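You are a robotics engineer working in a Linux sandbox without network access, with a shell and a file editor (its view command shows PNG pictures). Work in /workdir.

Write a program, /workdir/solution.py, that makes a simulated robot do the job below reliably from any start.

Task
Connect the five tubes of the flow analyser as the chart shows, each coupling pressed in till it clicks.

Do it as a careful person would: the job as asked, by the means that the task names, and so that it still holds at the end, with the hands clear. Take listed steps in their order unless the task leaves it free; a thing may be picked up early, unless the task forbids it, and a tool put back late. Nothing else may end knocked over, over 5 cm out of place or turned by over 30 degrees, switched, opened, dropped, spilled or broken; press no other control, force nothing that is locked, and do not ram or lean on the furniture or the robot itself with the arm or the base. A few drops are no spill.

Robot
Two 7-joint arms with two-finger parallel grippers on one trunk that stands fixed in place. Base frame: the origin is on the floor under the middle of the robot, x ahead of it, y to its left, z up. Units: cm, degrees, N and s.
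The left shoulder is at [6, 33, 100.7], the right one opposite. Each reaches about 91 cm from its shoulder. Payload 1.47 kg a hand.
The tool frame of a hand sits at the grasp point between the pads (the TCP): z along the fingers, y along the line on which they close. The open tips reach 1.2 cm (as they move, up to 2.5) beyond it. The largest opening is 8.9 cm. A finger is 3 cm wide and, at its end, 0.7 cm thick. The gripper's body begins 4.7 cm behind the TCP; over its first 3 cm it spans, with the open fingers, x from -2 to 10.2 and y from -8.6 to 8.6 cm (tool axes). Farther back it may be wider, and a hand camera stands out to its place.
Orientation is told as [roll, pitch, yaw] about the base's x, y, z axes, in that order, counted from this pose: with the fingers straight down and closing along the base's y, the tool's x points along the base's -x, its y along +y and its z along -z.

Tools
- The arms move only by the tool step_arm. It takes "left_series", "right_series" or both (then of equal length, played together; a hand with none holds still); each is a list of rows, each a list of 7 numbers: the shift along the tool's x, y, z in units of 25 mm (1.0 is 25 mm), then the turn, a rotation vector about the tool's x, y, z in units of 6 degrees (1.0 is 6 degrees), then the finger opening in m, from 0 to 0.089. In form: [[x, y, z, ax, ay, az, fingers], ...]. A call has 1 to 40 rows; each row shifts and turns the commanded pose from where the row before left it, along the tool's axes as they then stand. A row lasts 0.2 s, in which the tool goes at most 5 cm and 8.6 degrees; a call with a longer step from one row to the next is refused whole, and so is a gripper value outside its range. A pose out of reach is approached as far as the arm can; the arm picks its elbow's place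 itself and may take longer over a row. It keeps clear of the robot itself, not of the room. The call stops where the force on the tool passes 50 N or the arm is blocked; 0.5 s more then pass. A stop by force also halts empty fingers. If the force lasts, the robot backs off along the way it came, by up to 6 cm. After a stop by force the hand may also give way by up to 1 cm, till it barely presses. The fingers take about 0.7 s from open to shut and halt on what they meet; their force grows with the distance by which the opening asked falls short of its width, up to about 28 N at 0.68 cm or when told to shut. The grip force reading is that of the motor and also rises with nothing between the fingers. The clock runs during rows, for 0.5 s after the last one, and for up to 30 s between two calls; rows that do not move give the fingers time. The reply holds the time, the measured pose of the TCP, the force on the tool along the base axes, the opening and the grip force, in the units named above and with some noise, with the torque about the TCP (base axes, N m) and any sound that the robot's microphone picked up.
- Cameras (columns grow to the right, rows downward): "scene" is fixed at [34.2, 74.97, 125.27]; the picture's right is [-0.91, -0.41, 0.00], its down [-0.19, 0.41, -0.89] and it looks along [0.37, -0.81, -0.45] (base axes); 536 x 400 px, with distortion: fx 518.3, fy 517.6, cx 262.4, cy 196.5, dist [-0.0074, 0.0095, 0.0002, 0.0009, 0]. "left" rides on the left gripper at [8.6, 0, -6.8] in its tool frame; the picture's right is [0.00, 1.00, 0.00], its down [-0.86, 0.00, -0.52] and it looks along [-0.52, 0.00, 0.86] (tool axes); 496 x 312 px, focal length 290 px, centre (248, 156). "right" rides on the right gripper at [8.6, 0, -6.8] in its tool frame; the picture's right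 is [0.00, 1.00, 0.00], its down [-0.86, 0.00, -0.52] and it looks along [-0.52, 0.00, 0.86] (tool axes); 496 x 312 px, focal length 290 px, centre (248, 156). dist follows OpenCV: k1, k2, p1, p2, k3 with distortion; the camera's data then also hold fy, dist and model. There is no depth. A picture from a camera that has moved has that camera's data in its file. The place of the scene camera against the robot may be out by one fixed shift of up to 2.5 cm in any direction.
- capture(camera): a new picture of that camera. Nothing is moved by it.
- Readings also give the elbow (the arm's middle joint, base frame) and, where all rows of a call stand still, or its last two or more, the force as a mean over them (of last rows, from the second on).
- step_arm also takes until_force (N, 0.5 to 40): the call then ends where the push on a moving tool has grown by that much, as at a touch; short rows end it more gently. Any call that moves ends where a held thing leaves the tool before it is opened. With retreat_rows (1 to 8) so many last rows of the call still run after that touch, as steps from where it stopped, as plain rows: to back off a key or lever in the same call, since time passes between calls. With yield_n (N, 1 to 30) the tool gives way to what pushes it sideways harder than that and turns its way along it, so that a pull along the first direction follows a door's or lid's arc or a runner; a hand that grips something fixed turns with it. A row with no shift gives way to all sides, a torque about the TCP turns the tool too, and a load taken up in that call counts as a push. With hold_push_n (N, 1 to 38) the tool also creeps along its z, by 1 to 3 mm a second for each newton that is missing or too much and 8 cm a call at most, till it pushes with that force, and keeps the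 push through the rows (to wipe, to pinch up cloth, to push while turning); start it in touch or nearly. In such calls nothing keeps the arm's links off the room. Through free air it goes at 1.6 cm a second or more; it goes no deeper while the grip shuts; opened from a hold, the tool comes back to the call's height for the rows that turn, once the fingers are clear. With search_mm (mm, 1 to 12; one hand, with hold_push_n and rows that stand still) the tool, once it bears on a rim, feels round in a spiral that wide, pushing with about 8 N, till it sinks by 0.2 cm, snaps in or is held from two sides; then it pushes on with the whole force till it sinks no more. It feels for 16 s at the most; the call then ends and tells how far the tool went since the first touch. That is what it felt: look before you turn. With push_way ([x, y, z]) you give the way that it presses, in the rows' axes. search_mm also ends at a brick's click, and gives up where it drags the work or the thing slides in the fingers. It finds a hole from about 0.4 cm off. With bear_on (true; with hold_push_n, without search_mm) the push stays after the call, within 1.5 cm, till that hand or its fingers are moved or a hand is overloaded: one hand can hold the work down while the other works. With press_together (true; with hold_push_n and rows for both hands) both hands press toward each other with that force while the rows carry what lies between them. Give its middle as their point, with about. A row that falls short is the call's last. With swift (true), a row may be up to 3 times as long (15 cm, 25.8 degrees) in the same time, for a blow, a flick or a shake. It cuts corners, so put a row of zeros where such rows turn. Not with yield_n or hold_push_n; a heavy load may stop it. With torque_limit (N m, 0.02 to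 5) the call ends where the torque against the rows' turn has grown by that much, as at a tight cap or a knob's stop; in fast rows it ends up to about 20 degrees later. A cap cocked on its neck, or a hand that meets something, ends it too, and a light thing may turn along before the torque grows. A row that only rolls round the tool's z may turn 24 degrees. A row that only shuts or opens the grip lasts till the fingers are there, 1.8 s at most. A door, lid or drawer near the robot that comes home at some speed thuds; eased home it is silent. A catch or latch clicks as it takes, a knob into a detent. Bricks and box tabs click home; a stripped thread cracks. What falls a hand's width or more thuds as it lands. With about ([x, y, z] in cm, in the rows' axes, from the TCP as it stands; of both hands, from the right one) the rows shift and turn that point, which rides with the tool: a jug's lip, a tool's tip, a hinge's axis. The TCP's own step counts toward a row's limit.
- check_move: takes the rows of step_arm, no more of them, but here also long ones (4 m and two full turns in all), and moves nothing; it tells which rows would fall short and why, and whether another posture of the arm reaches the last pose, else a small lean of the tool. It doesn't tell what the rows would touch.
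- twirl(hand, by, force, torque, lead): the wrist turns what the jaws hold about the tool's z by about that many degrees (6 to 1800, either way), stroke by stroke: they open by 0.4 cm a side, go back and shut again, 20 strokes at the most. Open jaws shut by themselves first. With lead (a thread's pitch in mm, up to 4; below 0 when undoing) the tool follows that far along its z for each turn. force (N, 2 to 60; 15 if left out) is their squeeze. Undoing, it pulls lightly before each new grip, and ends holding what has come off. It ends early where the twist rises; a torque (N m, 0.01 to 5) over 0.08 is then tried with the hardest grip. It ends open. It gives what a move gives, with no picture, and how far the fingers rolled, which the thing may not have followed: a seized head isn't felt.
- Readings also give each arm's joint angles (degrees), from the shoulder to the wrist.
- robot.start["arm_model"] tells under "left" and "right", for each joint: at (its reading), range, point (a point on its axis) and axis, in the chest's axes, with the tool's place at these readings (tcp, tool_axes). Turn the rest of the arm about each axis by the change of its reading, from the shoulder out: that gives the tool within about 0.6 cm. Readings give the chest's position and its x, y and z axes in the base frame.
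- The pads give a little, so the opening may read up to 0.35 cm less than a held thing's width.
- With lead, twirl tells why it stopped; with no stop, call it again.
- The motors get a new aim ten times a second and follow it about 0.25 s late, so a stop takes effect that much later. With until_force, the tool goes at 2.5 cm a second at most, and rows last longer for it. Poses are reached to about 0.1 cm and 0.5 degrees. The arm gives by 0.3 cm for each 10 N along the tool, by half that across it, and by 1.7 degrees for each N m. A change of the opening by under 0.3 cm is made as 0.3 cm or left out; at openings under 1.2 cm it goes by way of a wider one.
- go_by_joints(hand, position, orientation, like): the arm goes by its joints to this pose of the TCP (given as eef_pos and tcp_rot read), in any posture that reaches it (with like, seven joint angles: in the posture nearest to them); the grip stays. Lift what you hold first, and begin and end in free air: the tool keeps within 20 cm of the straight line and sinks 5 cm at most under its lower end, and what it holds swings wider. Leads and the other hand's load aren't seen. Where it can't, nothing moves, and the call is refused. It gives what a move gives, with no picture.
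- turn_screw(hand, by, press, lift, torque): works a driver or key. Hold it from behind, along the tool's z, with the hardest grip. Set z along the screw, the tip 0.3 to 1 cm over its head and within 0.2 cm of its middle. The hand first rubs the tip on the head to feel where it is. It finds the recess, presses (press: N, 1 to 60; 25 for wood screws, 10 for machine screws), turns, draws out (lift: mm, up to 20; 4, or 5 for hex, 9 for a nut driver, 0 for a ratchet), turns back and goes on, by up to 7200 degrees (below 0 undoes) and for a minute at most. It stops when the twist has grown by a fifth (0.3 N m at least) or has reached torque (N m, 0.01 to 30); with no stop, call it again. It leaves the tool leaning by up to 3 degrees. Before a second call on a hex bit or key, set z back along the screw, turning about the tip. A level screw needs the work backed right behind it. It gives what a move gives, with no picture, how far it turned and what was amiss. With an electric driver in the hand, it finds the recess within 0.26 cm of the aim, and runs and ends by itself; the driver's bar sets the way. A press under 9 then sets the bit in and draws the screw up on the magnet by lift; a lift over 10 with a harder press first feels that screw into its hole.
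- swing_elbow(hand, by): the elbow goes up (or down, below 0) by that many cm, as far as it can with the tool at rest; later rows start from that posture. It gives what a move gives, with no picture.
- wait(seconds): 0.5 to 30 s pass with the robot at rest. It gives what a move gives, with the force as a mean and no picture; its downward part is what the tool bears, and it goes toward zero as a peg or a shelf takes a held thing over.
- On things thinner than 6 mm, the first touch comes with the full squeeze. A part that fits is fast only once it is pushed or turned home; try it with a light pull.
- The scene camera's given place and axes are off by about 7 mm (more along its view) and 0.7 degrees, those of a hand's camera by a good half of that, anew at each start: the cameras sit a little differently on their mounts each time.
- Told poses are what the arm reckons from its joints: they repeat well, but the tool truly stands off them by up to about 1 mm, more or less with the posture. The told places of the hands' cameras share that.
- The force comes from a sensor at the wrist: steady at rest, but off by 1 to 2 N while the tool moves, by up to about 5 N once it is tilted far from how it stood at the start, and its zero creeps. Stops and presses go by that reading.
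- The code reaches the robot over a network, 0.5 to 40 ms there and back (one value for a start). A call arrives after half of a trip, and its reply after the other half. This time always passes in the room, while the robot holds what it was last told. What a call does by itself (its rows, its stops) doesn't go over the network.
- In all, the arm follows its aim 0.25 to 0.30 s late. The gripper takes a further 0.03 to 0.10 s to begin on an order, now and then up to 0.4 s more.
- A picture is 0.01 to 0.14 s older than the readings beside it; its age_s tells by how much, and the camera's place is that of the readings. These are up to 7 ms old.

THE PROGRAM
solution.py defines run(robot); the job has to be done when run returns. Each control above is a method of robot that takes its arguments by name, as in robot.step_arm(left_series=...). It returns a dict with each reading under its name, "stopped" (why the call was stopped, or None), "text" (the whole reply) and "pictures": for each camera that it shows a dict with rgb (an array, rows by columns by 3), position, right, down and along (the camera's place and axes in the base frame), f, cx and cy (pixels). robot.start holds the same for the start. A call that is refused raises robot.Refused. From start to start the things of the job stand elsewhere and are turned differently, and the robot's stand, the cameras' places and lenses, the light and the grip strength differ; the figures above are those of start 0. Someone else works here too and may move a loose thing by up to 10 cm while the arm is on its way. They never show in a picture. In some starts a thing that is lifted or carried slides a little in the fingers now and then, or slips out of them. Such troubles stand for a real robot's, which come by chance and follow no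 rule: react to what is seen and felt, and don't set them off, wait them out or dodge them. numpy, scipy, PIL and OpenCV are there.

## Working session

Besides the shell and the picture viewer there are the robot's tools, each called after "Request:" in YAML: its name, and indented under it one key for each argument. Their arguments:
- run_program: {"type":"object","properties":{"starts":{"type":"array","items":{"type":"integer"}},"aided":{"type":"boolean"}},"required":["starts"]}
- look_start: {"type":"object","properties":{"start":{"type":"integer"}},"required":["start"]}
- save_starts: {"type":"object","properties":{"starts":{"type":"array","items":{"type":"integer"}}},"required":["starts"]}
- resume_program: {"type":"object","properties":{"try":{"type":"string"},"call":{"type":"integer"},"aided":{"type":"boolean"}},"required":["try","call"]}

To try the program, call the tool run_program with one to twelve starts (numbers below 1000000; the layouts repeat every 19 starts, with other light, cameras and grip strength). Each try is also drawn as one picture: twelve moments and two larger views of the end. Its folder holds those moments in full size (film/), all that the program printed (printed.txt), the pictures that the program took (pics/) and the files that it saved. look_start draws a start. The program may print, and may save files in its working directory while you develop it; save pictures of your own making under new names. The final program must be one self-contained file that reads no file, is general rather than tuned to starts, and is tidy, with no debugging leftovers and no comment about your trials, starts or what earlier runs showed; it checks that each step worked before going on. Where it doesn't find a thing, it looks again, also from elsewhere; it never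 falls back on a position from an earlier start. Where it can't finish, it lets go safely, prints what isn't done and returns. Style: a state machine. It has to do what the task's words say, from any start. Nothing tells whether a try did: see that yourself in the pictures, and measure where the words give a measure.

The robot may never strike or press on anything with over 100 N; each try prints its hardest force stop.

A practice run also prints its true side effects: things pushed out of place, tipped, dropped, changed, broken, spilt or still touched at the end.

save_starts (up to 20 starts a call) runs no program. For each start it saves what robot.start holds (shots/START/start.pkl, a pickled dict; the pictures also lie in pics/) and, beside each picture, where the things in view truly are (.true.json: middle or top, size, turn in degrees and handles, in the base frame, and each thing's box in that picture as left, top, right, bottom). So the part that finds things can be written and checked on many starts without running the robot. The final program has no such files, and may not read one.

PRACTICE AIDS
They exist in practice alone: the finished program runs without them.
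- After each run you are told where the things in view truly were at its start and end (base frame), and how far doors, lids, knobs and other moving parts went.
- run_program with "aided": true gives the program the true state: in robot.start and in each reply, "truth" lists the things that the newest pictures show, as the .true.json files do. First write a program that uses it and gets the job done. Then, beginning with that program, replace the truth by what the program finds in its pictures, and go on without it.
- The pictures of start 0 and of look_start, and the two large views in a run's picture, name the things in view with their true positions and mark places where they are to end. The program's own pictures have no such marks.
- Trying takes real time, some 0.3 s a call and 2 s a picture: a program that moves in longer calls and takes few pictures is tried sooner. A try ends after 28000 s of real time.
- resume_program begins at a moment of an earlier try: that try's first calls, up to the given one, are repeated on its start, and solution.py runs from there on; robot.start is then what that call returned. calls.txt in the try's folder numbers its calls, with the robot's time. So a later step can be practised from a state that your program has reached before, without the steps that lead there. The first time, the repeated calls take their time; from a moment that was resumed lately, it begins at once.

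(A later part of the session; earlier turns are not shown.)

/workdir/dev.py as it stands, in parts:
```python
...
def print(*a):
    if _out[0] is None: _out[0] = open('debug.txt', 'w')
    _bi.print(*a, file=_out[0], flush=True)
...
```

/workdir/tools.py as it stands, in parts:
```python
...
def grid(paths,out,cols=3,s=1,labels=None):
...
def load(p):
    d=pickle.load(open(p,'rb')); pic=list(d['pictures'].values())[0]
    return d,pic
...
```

View /workdir/runs/030_start125/film.png

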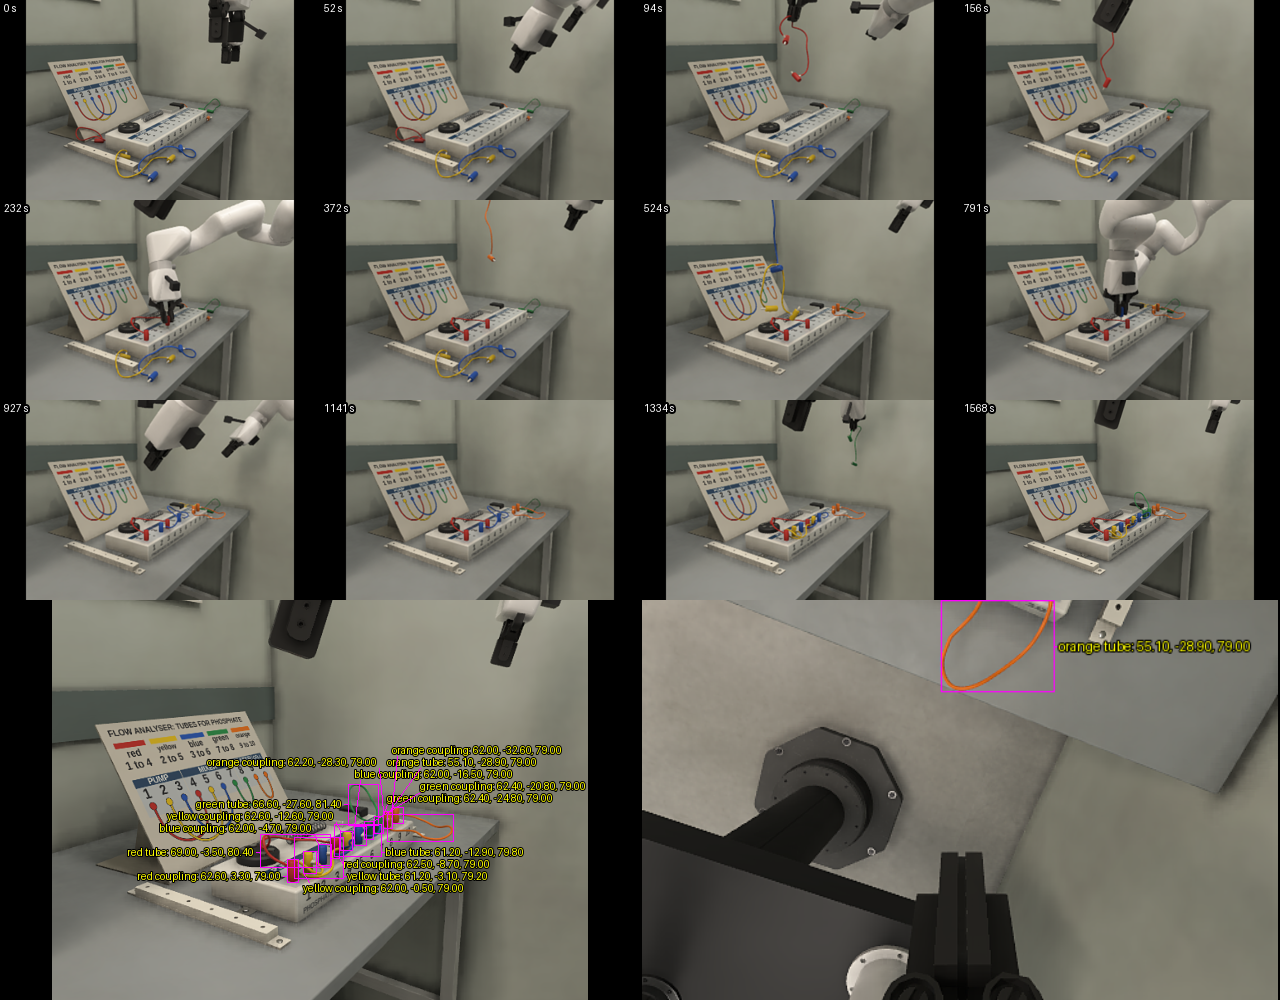

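View /workdir/runs/030_start127/film.png

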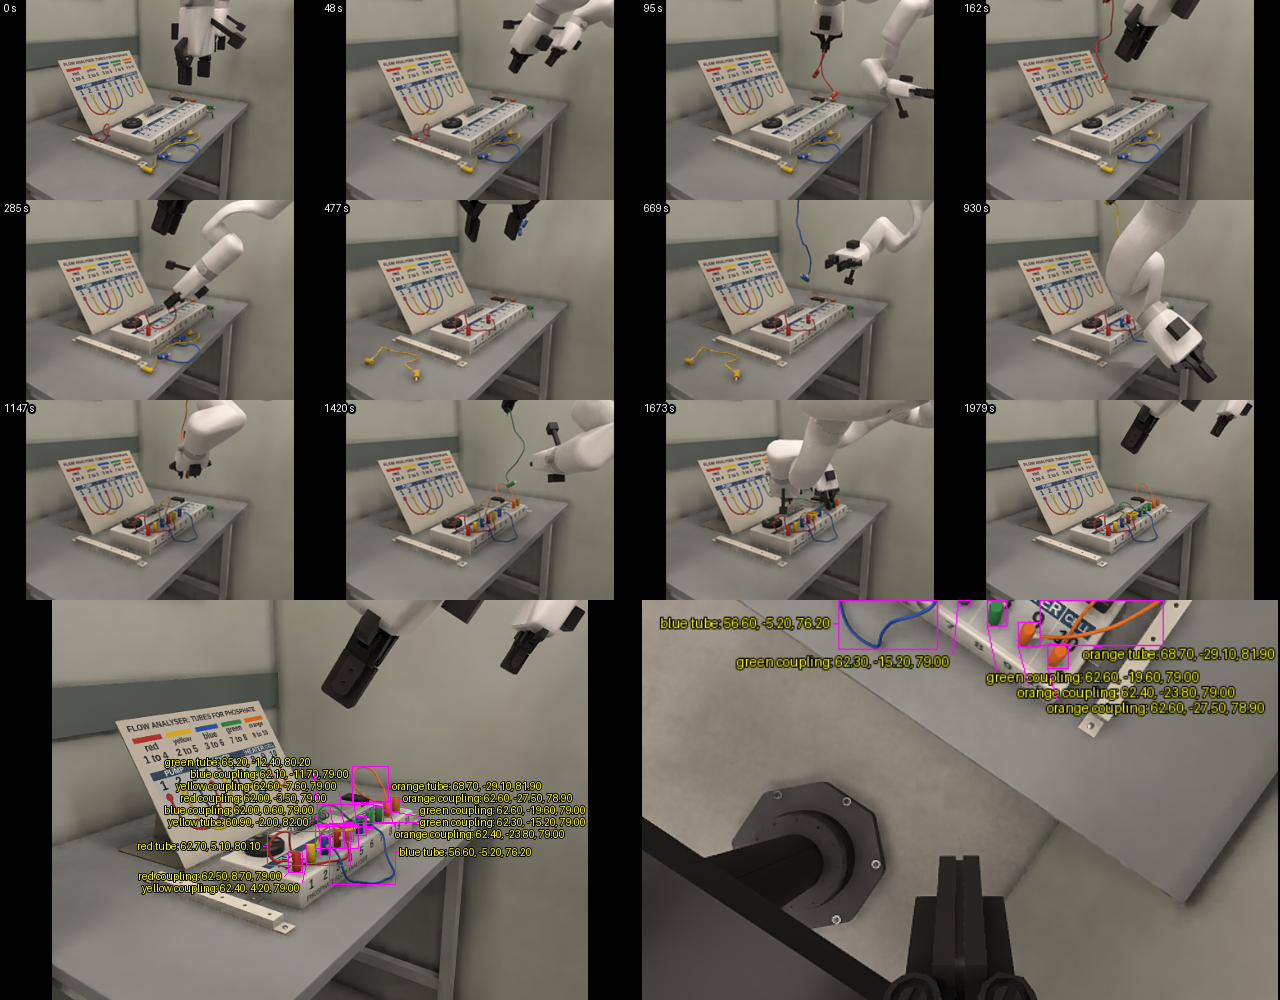

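View /workdir/runs/030_start126/film.png

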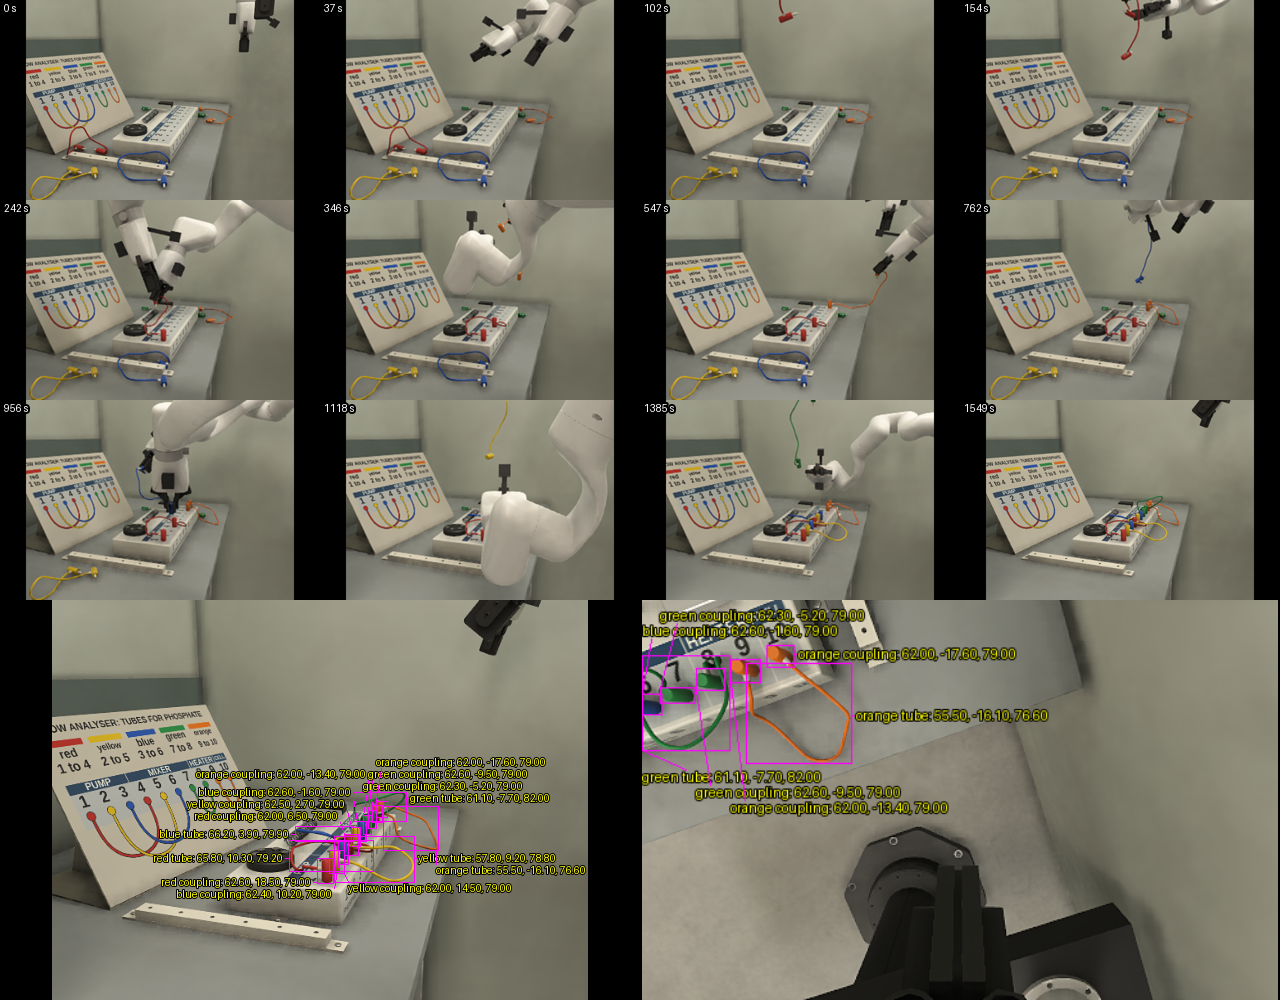

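```bash
cd /workdir; for r in 030_start125 030_start126 030_start127 027_start115 027_start117 027_start119; do echo $r; stat -c '%y %n' runs/$r/solution.py runs/$r/calls.txt runs/$r/film.png runs/$r/printed.txt runs/$r/film/00* runs/$r/film/11* | cut -c12-19,36-; ls runs/$r/pics | wc -l; stat -c '%y %n' $(ls runs/$r/pics/*.png | sed -n '1p;$p') | cut -c12-19,36-; done; nproc; free -m; uptime; ps aux --sort=-%cpu | head -5
```

```text
030_start125
12:32:53 runs/030_start125/solution.py
00:00:00 runs/030_start125/calls.txt
00:00:00 runs/030_start125/film.png
14:04:40 runs/030_start125/printed.txt
00:00:00 runs/030_start125/film/00_0s.png
00:00:00 runs/030_start125/film/11_1568s.png
418
00:00:00 runs/030_start125/pics/000_left.png
00:00:00 runs/030_start125/pics/766_right.png
030_start126
12:32:58 runs/030_start126/solution.py
00:00:00 runs/030_start126/calls.txt
00:00:00 runs/030_start126/film.png
14:03:05 runs/030_start126/printed.txt
00:00:00 runs/030_start126/film/00_0s.png
00:00:00 runs/030_start126/film/11_1549s.png
434
00:00:00 runs/030_start126/pics/000_left.png
00:00:00 runs/030_start126/pics/791_right.png
030_start127
12:33:01 runs/030_start127/solution.py
00:00:00 runs/030_start127/calls.txt
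00:00:00 runs/030_start127/film.png
14:29:08 runs/030_start127/printed.txt
00:00:00 runs/030_start127/film/00_0s.png
00:00:00 runs/030_start127/film/11_1979s.png
492
00:00:00 runs/030_start127/pics/000_left.png
00:00:00 runs/030_start127/pics/895_right.png
027_start115
07:37:21 runs/027_start115/solution.py
00:00:00 runs/027_start115/calls.txt
00:00:00 runs/027_start115/film.png
08:52:26 runs/027_start115/printed.txt
00:00:00 runs/027_start115/film/00_0s.png
00:00:00 runs/027_start115/film/11_1306s.png
354
00:00:00 runs/027_start115/pics/000_left.png
00:00:00 runs/027_start115/pics/692_right.png
027_start117
07:37:22 runs/027_start117/solution.py
00:00:00 runs/027_start117/calls.txt
00:00:00 runs/027_start117/film.png
08:54:14 runs/027_start117/printed.txt
00:00:00 runs/027_start117/film/00_0s.png
00:00:00 runs/027_start117/film/11_1299s.png
374
00:00:00 runs/027_start117/pics/000_left.png
00:00:00 runs/027_start117/pics/683_right.png
027_start119
07:37:22 runs/027_start119/solution.py
00:00:00 runs/027_start119/calls.txt
00:00:00 runs/027_start119/film.png
08:52:14 runs/027_start119/printed.txt
00:00:00 runs/027_start119/film/00_0s.png
00:00:00 runs/027_start119/film/11_1357s.png
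376
00:00:00 runs/027_start119/pics/000_left.png
00:00:00 runs/027_start119/pics/677_right.png
2
               total        used        free      shared  buff/cache   available
Mem:            3984         315        3720          13         144        3668
Swap:              0           0           0
 14:34:21 up 18:27,  0 users,  load average: 0.03, 0.03, 0.02
USER       PID %CPU %MEM    VSZ   RSS TTY      STAT START   TIME COMMAND
root         1  0.2  0.3  67144 14780 ?        S<Ll Dec26   3:03 /process_api --firecracker-init --addr 0.0.0.0:2024 --max-ws-buffer-size 32768 --block-local-connections --log-vsock-port 5002 --control-vsock-port 5001 --listen-vsock-port 2024 --tcp-readiness-only --auth-required
root     11670  0.1  0.0      0     0 ?        I    14:29   0:00 [kdamond.0]
root     11635  0.0  0.0      0     0 ?        I    13:37   0:00 [kworker/1:1-events]
```

```bash
cd /workdir && for d in runs/01[345]_*; do echo "$d $(stat -c '%y' $d/log.pkl | cut -c12-19) $(stat -c '%y' $d/film.png | cut -c12-19) $(stat -c '%y' $d/solution.py | cut -c12-19) $(tail -1 $d/calls.txt)"; done; ls runs | sed 's/_.*//' | uniq -c | tr '\n' ';'; for r in runs/02[0-9]_*; do echo "$r $(grep -o 'real[0-9]*' $r/debug.txt | tail -1) $(tail -1 $r/calls.txt)  $(stat -c '%y' $r/film.png | cut -c12-19)"; done
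```

```text
runs/013_start38 20:48:55 00:00:00 20:48:22 27 33.6 s capture
runs/013_start39 20:48:37 00:00:00 20:48:06 24 27.9 s capture
runs/013_start40 20:48:41 00:00:00 20:48:05 27 34.6 s capture
runs/013_start41 20:48:40 00:00:00 20:48:06 26 32.9 s capture
runs/013_start42 20:48:41 00:00:00 20:48:06 26 31.8 s capture
runs/013_start43 20:48:57 00:00:00 20:48:24 26 32.0 s capture
runs/014_start44 20:50:29 00:00:00 20:49:48 26 34.1 s capture
runs/014_start45 20:50:30 00:00:00 20:49:50 26 32.3 s capture
runs/014_start46 20:50:18 00:00:00 20:49:31 29 38.2 s capture
runs/014_start47 20:50:10 00:00:00 20:49:32 26 32.7 s capture
runs/014_start48 20:50:13 00:00:00 20:49:32 27 35.4 s capture
runs/014_start49 20:50:48 00:00:00 20:50:13 26 34.7 s capture
runs/014_start50 20:50:10 00:00:00 20:49:31 27 33.8 s capture
runs/014_start51 20:50:50 00:00:00 20:50:15 26 34.3 s capture
runs/014_start52 20:50:52 00:00:00 20:50:12 29 38.2 s capture
runs/014_start53 20:50:52 00:00:00 20:50:13 29 38.7 s capture
runs/014_start54 20:50:33 00:00:00 20:49:52 27 33.7 s capture
runs/014_start55 20:50:25 00:00:00 20:49:49 24 28.7 s capture
runs/015_start56 20:51:53 00:00:00 20:51:18 27 34.2 s capture
      1 002;      1 003;      1 004;      1 005;      1 006;      1 007;      1 008;      1 009;      1 010;      1 011;      2 012;      6 013;     12 014;      1 015;      3 016;      3 017;      3 018;      3 019;      3 020;      3 021;      1 022;      1 023;      3 024;      3 025;      3 026;      3 027;      3 028;      3 029;      3 030;runs/020_start57 real4178 563 1157.7 s step_arm  00:00:00
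runs/020_start59 real3971 567 1159.1 s step_arm  00:00:00
runs/020_start63 real3947 590 1156.9 s capture  00:00:00
runs/021_start25 real1236 288 556.2 s step_arm  00:00:00
runs/021_start27 real1358 289 541.2 s step_arm  00:00:00
runs/021_start34 real1233 303 550.2 s step_arm  00:00:00
runs/022_start27  206 338.1 s step_arm  00:00:00
runs/023_start27  236 410.3 s capture  00:00:00
runs/024_start65 real2919 900 1751.7 s capture  00:00:00
runs/024_start72 real3391 827 1776.7 s step_arm  00:00:00
runs/024_start74 real2810 965 1753.6 s capture  00:00:00
runs/025_start80 real3129 780 1614.9 s step_arm  00:00:00
runs/025_start91 real3453 813 1676.3 s go_by_joints  00:00:00
runs/025_start93 real4312 876 1904.2 s step_arm  00:00:00
runs/026_start25 real767 111 213.5 s capture  00:00:00
runs/026_start80 real377 73 118.9 s capture  00:00:00
runs/026_start91 real872 110 241.7 s capture  00:00:00
runs/027_start115 real4492 630 1306.5 s go_by_joints  00:00:00
runs/027_start117 real4599 620 1299.4 s go_by_joints  00:00:00
runs/027_start119 real4477 620 1356.7 s go_by_joints  00:00:00
runs/028_start121 real9214 1078 2415.1 s step_arm  00:00:00
runs/028_start123 real8416 1080 2342.9 s go_by_joints  00:00:00
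runs/028_start124 real8680 1109 2407.2 s step_arm  00:00:00
runs/029_start119 real1479 175 423.8 s capture  00:00:00
runs/029_start123 real1885 152 489.7 s step_arm  00:00:00
runs/029_start124 real612 108 188.2 s capture  00:00:00grep: runs/022_start27/debug.txt: No such file or directory
grep: runs/023_start27/debug.txt: No such file or directory
```

```bash
cd /workdir && awk '{print}' runs/030_start127/calls.txt | sed -n '640,720p' | awk '{printf "%s:%s:%s ",$1,$2,substr($4,1,4)}'; echo; ls runs/030_start127/pics/*.png | sed 's/.*\///' | tail -75 | tr '\n' ' '; cat runs/030_start127/pics/$(ls runs/030_start127/pics | grep json | tail -1) | head -c 600
```

```text
640:1457.5:capt 641:1461.1:step 642:1463.1:go_b 643:1463.8:step 644:1463.9:capt 645:1466.0:step 646:1466.1:capt 647:1469.1:step 648:1470.5:step 649:1486.9:step 650:1486.9:capt 651:1489.0:step 652:1490.9:step 653:1507.1:step 654:1509.7:step 655:1509.7:capt 656:1517.6:step 657:1517.7:capt 658:1519.8:step 659:1521.8:step 660:1527.2:step 661:1528.4:step 662:1530.5:step 663:1547.7:step 664:1550.3:step 665:1550.3:capt 666:1558.5:step 667:1558.5:capt 668:1560.7:step 669:1562.3:step 670:1567.7:step 671:1568.9:step 672:1570.7:step 673:1587.9:step 674:1590.5:step 675:1590.5:capt 676:1600.6:step 677:1600.6:capt 678:1602.8:step 679:1604.9:step 680:1610.2:step 681:1611.5:step 682:1613.6:step 683:1626.4:step 684:1629.0:step 685:1629.0:capt 686:1641.4:step 687:1641.4:capt 688:1643.5:step 689:1645.3:step 690:1650.7:step 691:1651.9:step 692:1654.0:step 693:1672.8:step 694:1675.3:step 695:1675.3:capt 696:1676.8:step 697:1681.0:step 698:1682.4:step 699:1684.0:step 700:1702.2:step 701:1707.7:step 702:1722.2:step 703:1723.6:step 704:1727.8:step 705:1729.2:step 706:1730.0:step 707:1731.6:step 708:1734.4:go_b 709:1735.8:go_b 710:1735.8:capt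 711:1739.7:go_b 712:1742.0:go_b 713:1742.1:capt 714:1744.6:go_b 715:1744.6:capt 716:1746.7:go_b 717:1746.8:capt 718:1747.9:go_b 719:1747.9:capt 720:1750.2:go_b 
630_right.png 634_left.png 636_left.png 637_right.png 640_left.png 643_left.png 645_left.png 646_right.png 649_left.png 658_left.png 662_left.png 663_right.png 665_left.png 669_left.png 671_left.png 681_right.png 685_right.png 686_left.png 689_right.png 691_right.png 693_right.png 696_right.png 699_right.png 700_left.png 702_right.png 706_right.png 708_right.png 712_right.png 718_right.png 720_right.png 728_right.png 730_right.png 739_right.png 741_right.png 749_right.png 751_right.png 760_right.png 775_left.png 778_left.png 780_left.png 782_left.png 784_left.png 786_left.png 789_right.png 791_right.png 793_right.png 796_right.png 798_right.png 800_right.png 805_left.png 813_right.png 819_right.png 820_left.png 822_right.png 826_right.png 828_right.png 837_left.png 839_left.png 840_right.png 843_left.png 846_left.png 848_left.png 849_right.png 853_left.png 855_left.png 859_left.png 870_right.png 880_left.png 882_left.png 884_left.png 886_left.png 889_right.png 891_right.png 893_right.png 895_right.png {"position": [55.63, -36.18, 113.48], "right": [0.3288, -0.944, -0.0271], "down": [-0.926, -0.3166, -0.2057], "along": [0.1856, 0.0928, -0.9782], "f": 290.1, "cx": 248.0, "cy": 156.0, "age_s": 0.047}
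```

```bash
cd /workdir && cat > /tmp/x.py <<'E'
from tools import grid
import cv2
N=['700_left','702_right','706_right','708_right','712_right','718_right','720_right','728_right','730_right','739_right','741_right','749_right','751_right','760_right']
N=N[2:]
grid([cv2.imread('runs/030_start127/pics/%s.png'%n) for n in N],'v/a.png',3,1,labels=N)
E
python3 - < /tmp/x.py
```

```text
(no output)
```

View /workdir/v/a.png

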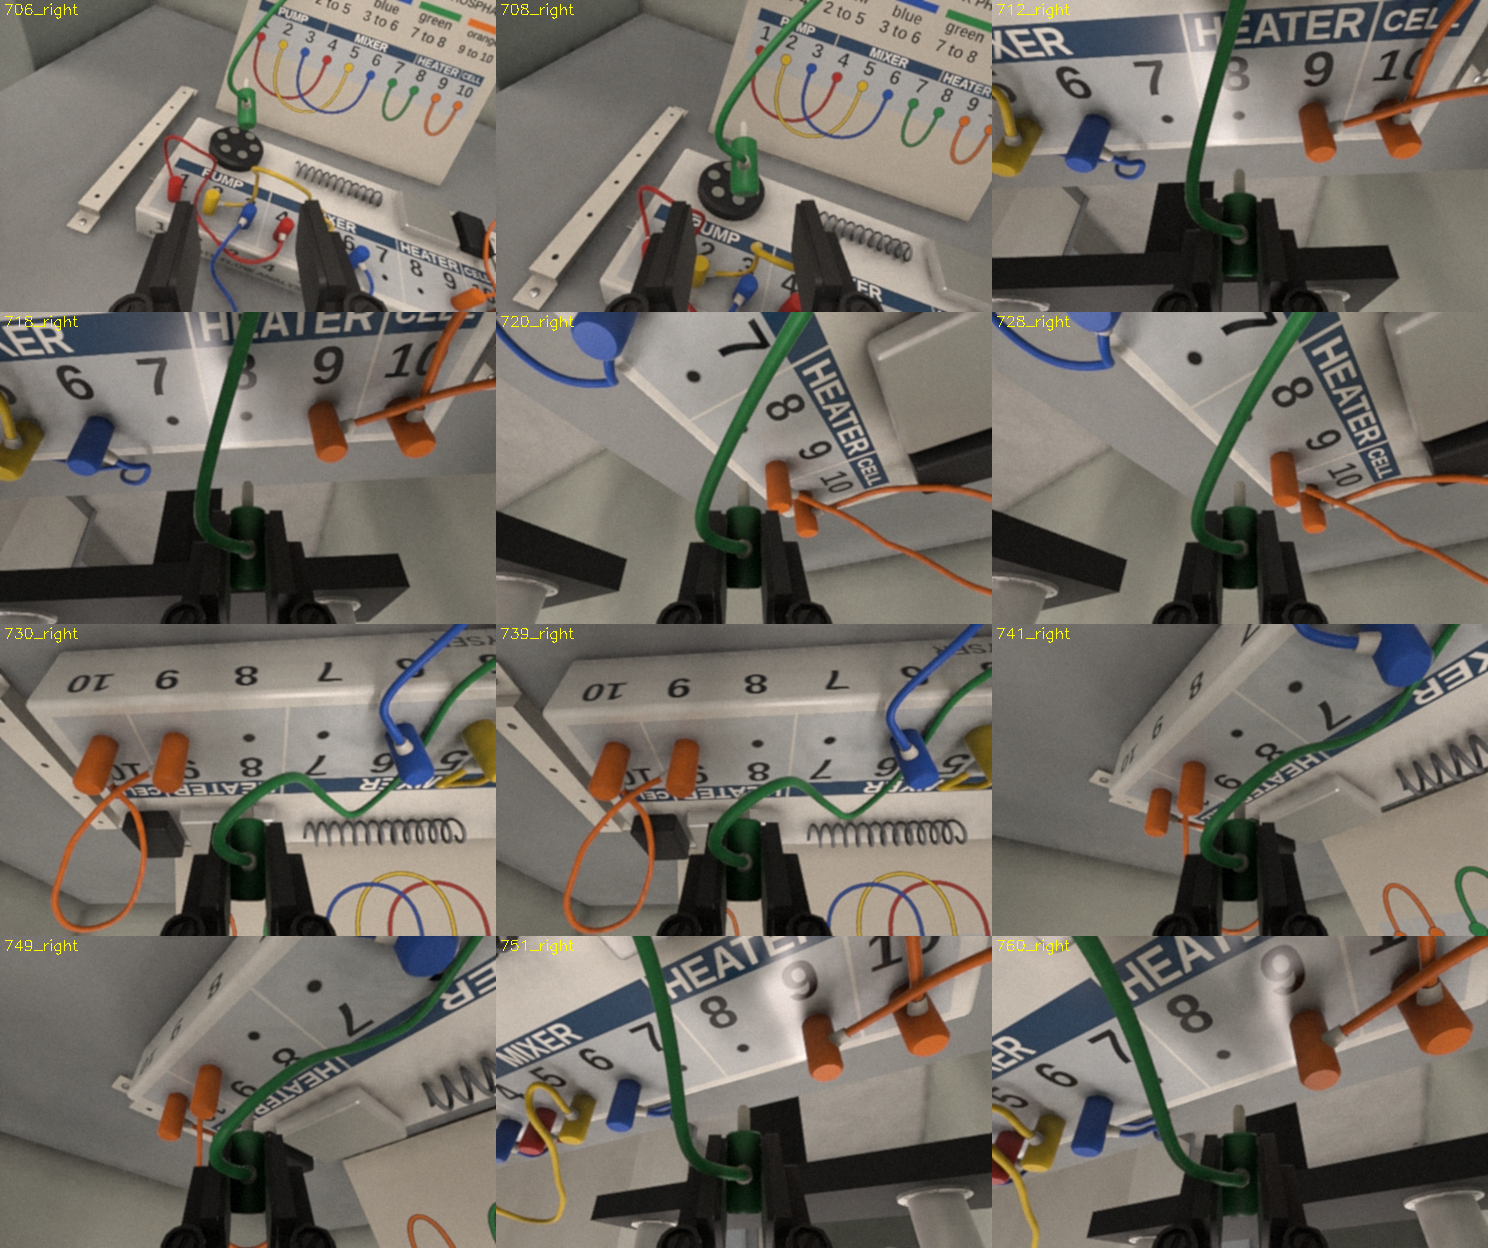

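```bash
cd /workdir && cat > /tmp/x.py <<'E'
from tools import grid
import cv2,json,numpy as np
np.set_printoptions(suppress=True,precision=2)
port=np.array([62.33,-19.55,78.0]); ims=[]
for n in ['712_right','720_right','730_right','741_right','751_right']:
    c=json.load(open('runs/030_start127/pics/%s.json'%n)); E=np.array(c['position']); Rm=np.array([c['right'],c['down'],c['along']])
    def P(p):
        q=Rm@(p-E); return np.array([c['cx'],c['cy']])+c['f']*q[:2]/q[2]
    im=cv2.resize(cv2.imread('runs/030_start127/pics/%s.png'%n),None,fx=3,fy=3,interpolation=cv2.INTER_CUBIC)
    for h,col in ((0,(0,0,255)),(4,(0,255,255)),(5.25,(255,255,0)),(6.9,(255,0,255)),(8.25,(255,255,255))):
        cv2.circle(im,tuple((3*P(port+[0,0,h])+1).astype(int)),4,col,1)
    tz=Rm.T@np.array([0,-0.517,0.856]); tx=Rm.T@np.array([0,-0.856,-0.517]); tcp=E-8.65*tx+6.78*tz
    print(n,'tcp-port',tcp-port,'slant',np.degrees(np.arctan2(-tx[2],-tz[2])).round(1),'tip in tool',((port+[0,0,4]-tcp)@np.array([tx,Rm[0],tz]).T), P(port),P(port+[0,0,4]))
    ims.append(im[200:,560:930])
grid(ims,'v/a.png',5,1)
E
python3 - < /tmp/x.py; grep -n "def offset" -A22 src/45_analyser.py
```

```text
712_right tcp-port [0.38 0.18 8.57] slant 19.9 tip in tool [1.2  0.18 4.42] [250.88 110.07] [251.82 168.59]
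720_right tcp-port [0.37 0.58 8.33] slant 21.4 tip in tool [0.94 0.02 4.28] [248.76 114.07] [248.5  174.92]
730_right tcp-port [-0.54  0.16  8.42] slant 22.6 tip in tool [ 1.2  -0.1   4.29] [246.77 108.45] [245.84 170.24]
741_right tcp-port [-0.3   0.58  8.48] slant 24.6 tip in tool [ 1.29 -0.19  4.33] [244.12 104.78] [243.88 168.12]
751_right tcp-port [ 0.68 -0.13  8.4 ] slant 24.9 tip in tool [1.24 0.17 4.28] [251.42 105.69] [251.8  169.63]
130:    def offset(self, view):
131-        """How far off their known places the view shows the ports."""
132-        seen, pixels = self.sightings(view, 0.7)
133-        if len(seen) < 2:
134-            return np.zeros(3)
135-        return np.median(view.on_level(pixels, self.middle[2]) - self.to_base(PORTS[seen]), axis=0)
136-
137-    def calibrate(self, views):
138-        """Fits the analyser's place and the cameras' mounts to the ports and finger tips in these views."""
139-        cameras = list(dict.fromkeys(v.camera for v in views))
140-        shut = [[v for v in views if v.camera is c and v.opening < 0.2] for c in cameras]
141-        tips = [(group[0], finger_tip_pixel(group)) for group in shut if len(group) > 1]
142-        tips = [(view, pixel) for view, pixel in tips if pixel is not None]
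143-        spread = np.tile([0.3, 0.3, 0.3, 0.006, 0.006, 0.006], len(cameras))
144-        count = 4 + len(spread)
145-
146-        def errors(x, sightings):
147-            self.middle, self.turn = x[:3], x[3]
148-            for camera, mount in zip(cameras, x[4:count].reshape(-1, 6)):
149-                camera.mount = mount
150-            out, ports = [x[4:count] / spread, x[count:] / 0.06], self.to_base(PORTS)
151-            for view, slack, (seen, pixels) in zip(views, x[count:].reshape(-1, 3), sightings):
152-                view.settle()
```

View /workdir/v/a.png

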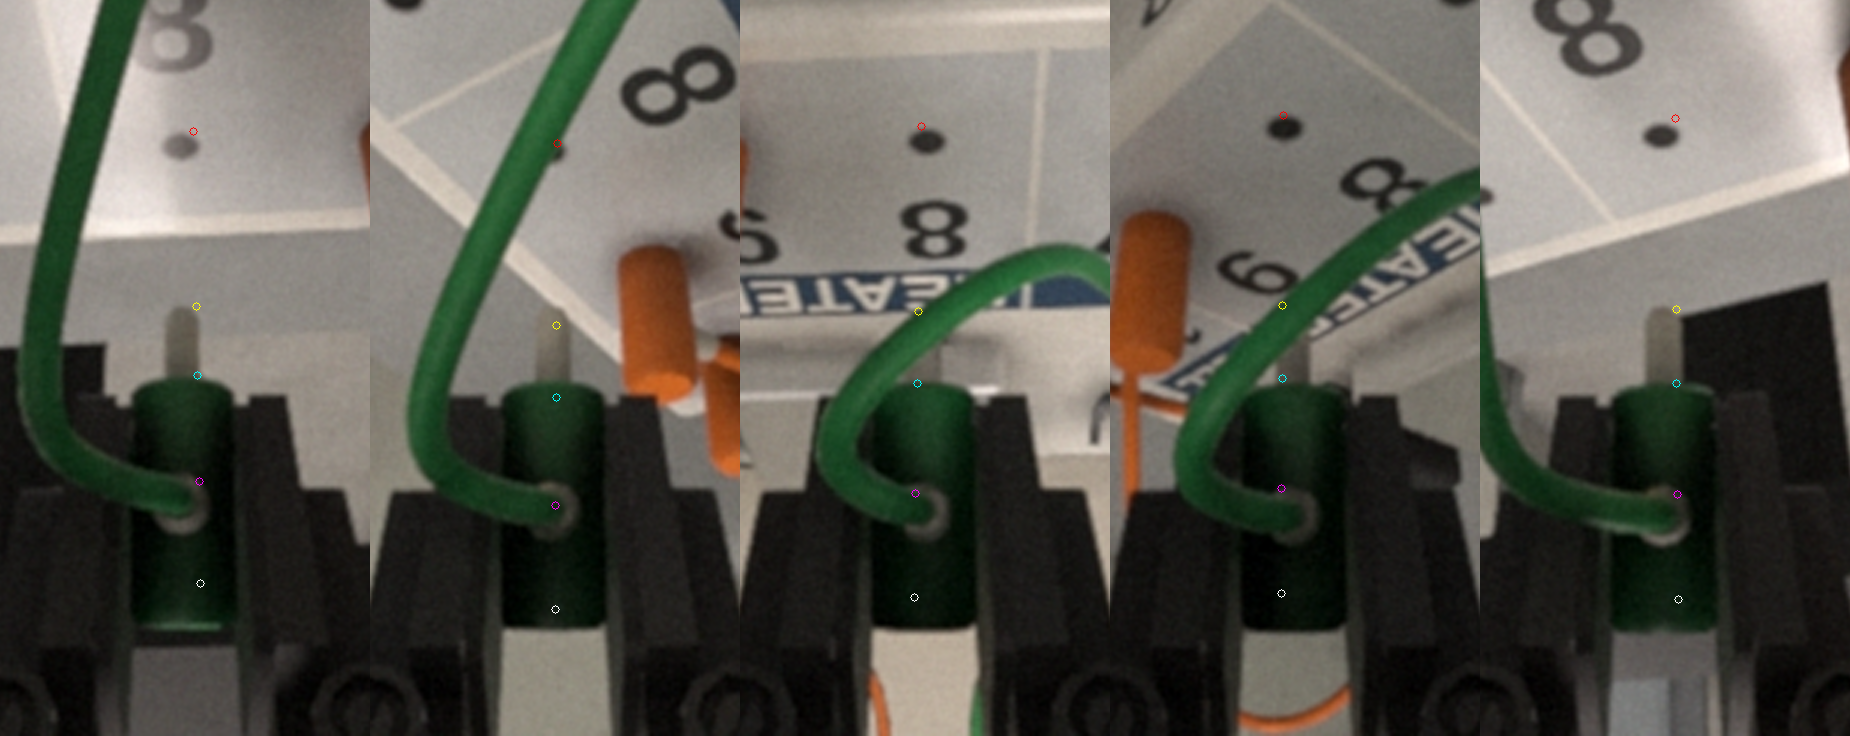

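```bash
cd /workdir; cat t_meas2.py; cat t_press.py; sed -n 1,127p src/40_view.py
```

```text
from off import *
S=build()
for name in sys.argv[1:]:
    R=Run(S,name); o=[]
    for i,(n,st,_) in enumerate(R.states[:-1]):
        if st!='plug': continue
        j=R.job(n,[x[1] for x in R.states if x[0]>=n].index('plug')); ld=j.load
        k=[k for k in range(n+1,R.states[i+1][0]+1) if R.L[k-R.off][0]=='capture'][0]
        v=R.view(k,j); b=ld.coupling(v.tool)
        if not v.truth: continue
        t=min([t for t in v.truth if t['name']==ld.colour+' coupling'],key=lambda t:S.norm(np.array(t['centre'])-v.tool[0]))
        err=(np.array(t['centre'])-(b[0]+0.3*b[1][:,0]+0.62*b[1][:,2]))@v.tool[1]; m0=ld.middle.copy()
        s=ld.measure(v,j.random,0)
        print(name[-6:],k,ld.colour,'true slide',err,'tilt',t.get('tilt'),'measured',(ld.middle-m0)[::2],'%.2f'%s)
from off import *
S=build()
for d in sorted(glob.glob('runs/0%s*'%sys.argv[1])):
    if not os.path.exists(d+'/log.pkl'): continue
    L=readlog(d); st=L[0][2]
    for n,(name,kw,rep) in enumerate(L):
        if isinstance(rep,str) or name=='start': continue
        if name=='step_arm' and 'hold_push_n' in kw:
            h='left' if 'left_series' in kw else 'right'
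            f0,f1=S.frame_from_angles(st[h+'_tcp_rot']),S.frame_from_angles(rep[h+'_tcp_rot'])
            sl=np.degrees(np.arcsin(f0[2,0]))
            print(d[5:],n,h[0],'slant %4.0f'%sl,'turn',np.degrees(S.turn_between(f0,f1)@f0).round(0),'move',(np.array(rep[h+'_eef_pos'])-st[h+'_eef_pos']).round(2),'F',rep.get(h+'_mean force',[0,0,0])[2],'grip',rep[h+'_grasp_force'],'dt %.1f'%(rep['t']-st['t']),rep.get('heard') and 'SNAP', 'search' if 'search_mm' in kw else 'plain',str(rep['stopped']).split(':')[-1][:25])
        if 'left_eef_pos' in rep: st=rep

# ---------------------------------------------------------------- pictures

HUES = {"red": (-20, 12), "orange": (12, 34), "yellow": (34, 70), "green": (100, 175), "blue": (219, 255)}


class Camera:
    """What has been learnt of a hand's camera: its colour cast, and how it sits on its mount (shift, turn)."""

    def __init__(self, hand):
        self.hand, self.gains, self.mount = hand, None, np.zeros(6)

    def balanced(self, rgb):
        rgb = rgb.astype(np.float32)
        if self.gains is None:
            grey = rgb[(rgb.min(axis=2) > 40) & (rgb.max(axis=2) < 245)]
            self.gains = 120 / np.median(grey) / np.median(grey / grey.mean(axis=1, keepdims=True), axis=0)
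        return (rgb * self.gains / 255).astype(np.float32)


class View:
    """One picture of a hand's camera, with its place and its colours sorted."""

    def __init__(self, picture, camera, tool, opening):
        self.camera, self.tool, self.opening = camera, tool, opening
        self.told_eye = tool[0] + tool[1] @ CAMERA_AT
        axes = np.column_stack([picture["right"], picture["down"], picture["along"]])
        self.told_axes = Rotation.from_matrix(axes).as_matrix()
        self.focal, self.centre = picture["f"], np.array([picture["cx"], picture["cy"]]) - 0.5
        self.rgb = camera.balanced(picture["rgb"])
        self.grey = self.rgb.mean(axis=2)
        self.size = np.array(self.grey.shape[::-1])
        self.hue, self.saturation, self.chroma = self.tints(0.6)
        vivid = (self.saturation > 0.22) & (self.chroma > 0.075)
        vivid &= self.chroma > 0.45 * cv2.dilate(self.chroma, np.ones((3, 3)))
        self.masks = {c: vivid & (self.hue >= low) & (self.hue < high) for c, (low, high) in HUES.items()}
        red, yellow = (cv2.dilate(cv2.erode(self.masks[c].astype(np.uint8), np.ones((2, 2))), np.ones((7, 7)))
                       for c in ("red", "yellow"))
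        self.masks["orange"] &= red & yellow == 0
        self.vivid = np.any(list(self.masks.values()), axis=0)
        self.cache = {}
        self.settle()
        self.fingers = self.finger_mask().astype(np.float32)

    def tints(self, blur):
        """Maps of hue (in degrees, from -60), saturation and chroma."""
        hue, saturation, value = cv2.split(cv2.cvtColor(cv2.GaussianBlur(self.rgb, (0, 0), blur), cv2.COLOR_RGB2HSV))
        return (hue + 60) % 360 - 60, saturation, saturation * value

    def settle(self):
        """Takes over the camera's present calibration."""
        self.eye = self.told_eye + self.told_axes @ self.camera.mount[:3]
        self.axes = self.told_axes @ rotation(self.camera.mount[3:])

    def project(self, points):
        local = (points - self.eye) @ self.axes
        depth = np.maximum(local[..., 2], 1e-3)
        return local[..., :2] / depth[..., None] * self.focal + self.centre, depth

    def rays(self, pixels):
        flat = (np.asarray(pixels, float) - self.centre) / self.focal
        return np.concatenate([flat, np.ones_like(flat[..., :1])], axis=-1) @ self.axes.T

    def on_level(self, pixels, level):
        rays = self.rays(pixels)
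        return self.eye + rays * ((level - self.eye[2]) / np.minimum(rays[..., 2], -1e-3))[..., None]

    def shows(self, pixels):
        return ((pixels > 1) & (pixels < self.size - 2)).all(axis=-1)

    @staticmethod
    def sample(image, pixels):
        flat = pixels.reshape(-1, 2)
        return ndimage.map_coordinates(image, flat.T[::-1], order=1, mode="nearest").reshape(pixels.shape[:-1])

    def ridges(self, colour):
        """Maps of the depth inside this colour's mask, of nearness to its middle line, and of where it could hide."""
        if colour not in self.cache:
            mask = self.masks[colour].astype(np.uint8)
            inside = cv2.distanceTransform(mask, cv2.DIST_L2, 5)
            smooth = cv2.GaussianBlur(inside, (0, 0), 1.1)
            middle = smooth / np.maximum(cv2.dilate(smooth, np.ones((5, 5))), 0.3)
            covered = cv2.dilate((self.vivid & (mask == 0)).astype(np.uint8), np.ones((3, 3)))
            self.cache[colour] = cv2.dilate(inside, np.ones((3, 3))), middle, np.maximum(covered, self.fingers)
        return self.cache[colour]

    def edges(self, colour):
        """A map of how far each pixel lies outside the things of this colour, below 0 inside them, even in deep shade."""
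        if ("edges", colour) not in self.cache:
            (hue, saturation, chroma), (low, high) = self.tints(1.2), HUES[colour]
            shaded = (hue >= low - 6) & (hue < high + 6) & (saturation > 0.36) & (chroma > 0.022) & (chroma < 0.12)
            shaded &= chroma > 0.4 * cv2.dilate(chroma, np.ones((5, 5)))
            mask = self.masks[colour] | shaded
            peak = cv2.dilate(self.chroma * mask, np.ones((5, 5)))
            fringe = (peak > 0) & (self.chroma > 0.5 * peak) & (self.hue >= low - 6) & (self.hue < high + 6) & ~self.vivid
            mask = (mask | fringe).astype(np.uint8)
            inside, outside = (cv2.distanceTransform(m, cv2.DIST_L2, 5) for m in (mask, 1 - mask))
            self.cache["edges", colour] = cv2.GaussianBlur(np.minimum(outside, 99) - inside + mask - 0.5, (0, 0), 0.7)
        return self.cache["edges", colour]

    def blind(self, colour):
        """A map of where a thing of this colour could hide: behind a gripper, or behind a thing of another colour."""
        if ("blind", colour) not in self.cache:
            dark = ((self.grey < 0.2) & (self.saturation < 0.3)).astype(np.uint8)
            dark = cv2.morphologyEx(dark, cv2.MORPH_OPEN, np.ones((7, 7)))
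            others = cv2.dilate(dark | self.vivid & ~self.masks[colour], np.ones((3, 3))) * (self.edges(colour) > -1)
            self.cache["blind", colour] = np.maximum(others, self.fingers)
        return self.cache["blind", colour]

    def tint(self, colour):
        """A map of the saturation of whatever has about this colour."""
        low, high = HUES[colour]
        return self.saturation * (self.hue > low - 10) * (self.hue < high + 10) * np.minimum(1, self.chroma / 0.025)

    def finger_mask(self, margin=0.35):
        """The pixels that the hand's own fingers hide."""
        mask, pad = np.zeros(self.grey.shape, np.uint8), self.opening / 2
        knuckle = 5.2 + 0.45 * self.opening
        parts = [((FINGER_TIP, pad + 0.65), (1.3, pad + 0.65)), ((1.4, pad + 1.4), (-1.5, pad + 1.6)),
                 ((-1.2, pad + 2.2), (-4.0, knuckle))]
        for side, part in itertools.product((-1, 1), parts):
            corners = [(x * (1.5 + margin), side * y, z + margin)
                       for z, outer in part for x in (-1, 1) for y in (pad - margin, outer + margin)]
            pixels, _ = self.project(self.tool[0] + np.array(corners) @ self.tool[1].T)
            cv2.fillConvexPoly(mask, cv2.convexHull(np.clip(pixels, -2000, 2000).astype(np.int32)), 1)
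        return (mask > 0) & (cv2.dilate((self.grey < 0.27).astype(np.uint8), np.ones((5, 5))) > 0)
```

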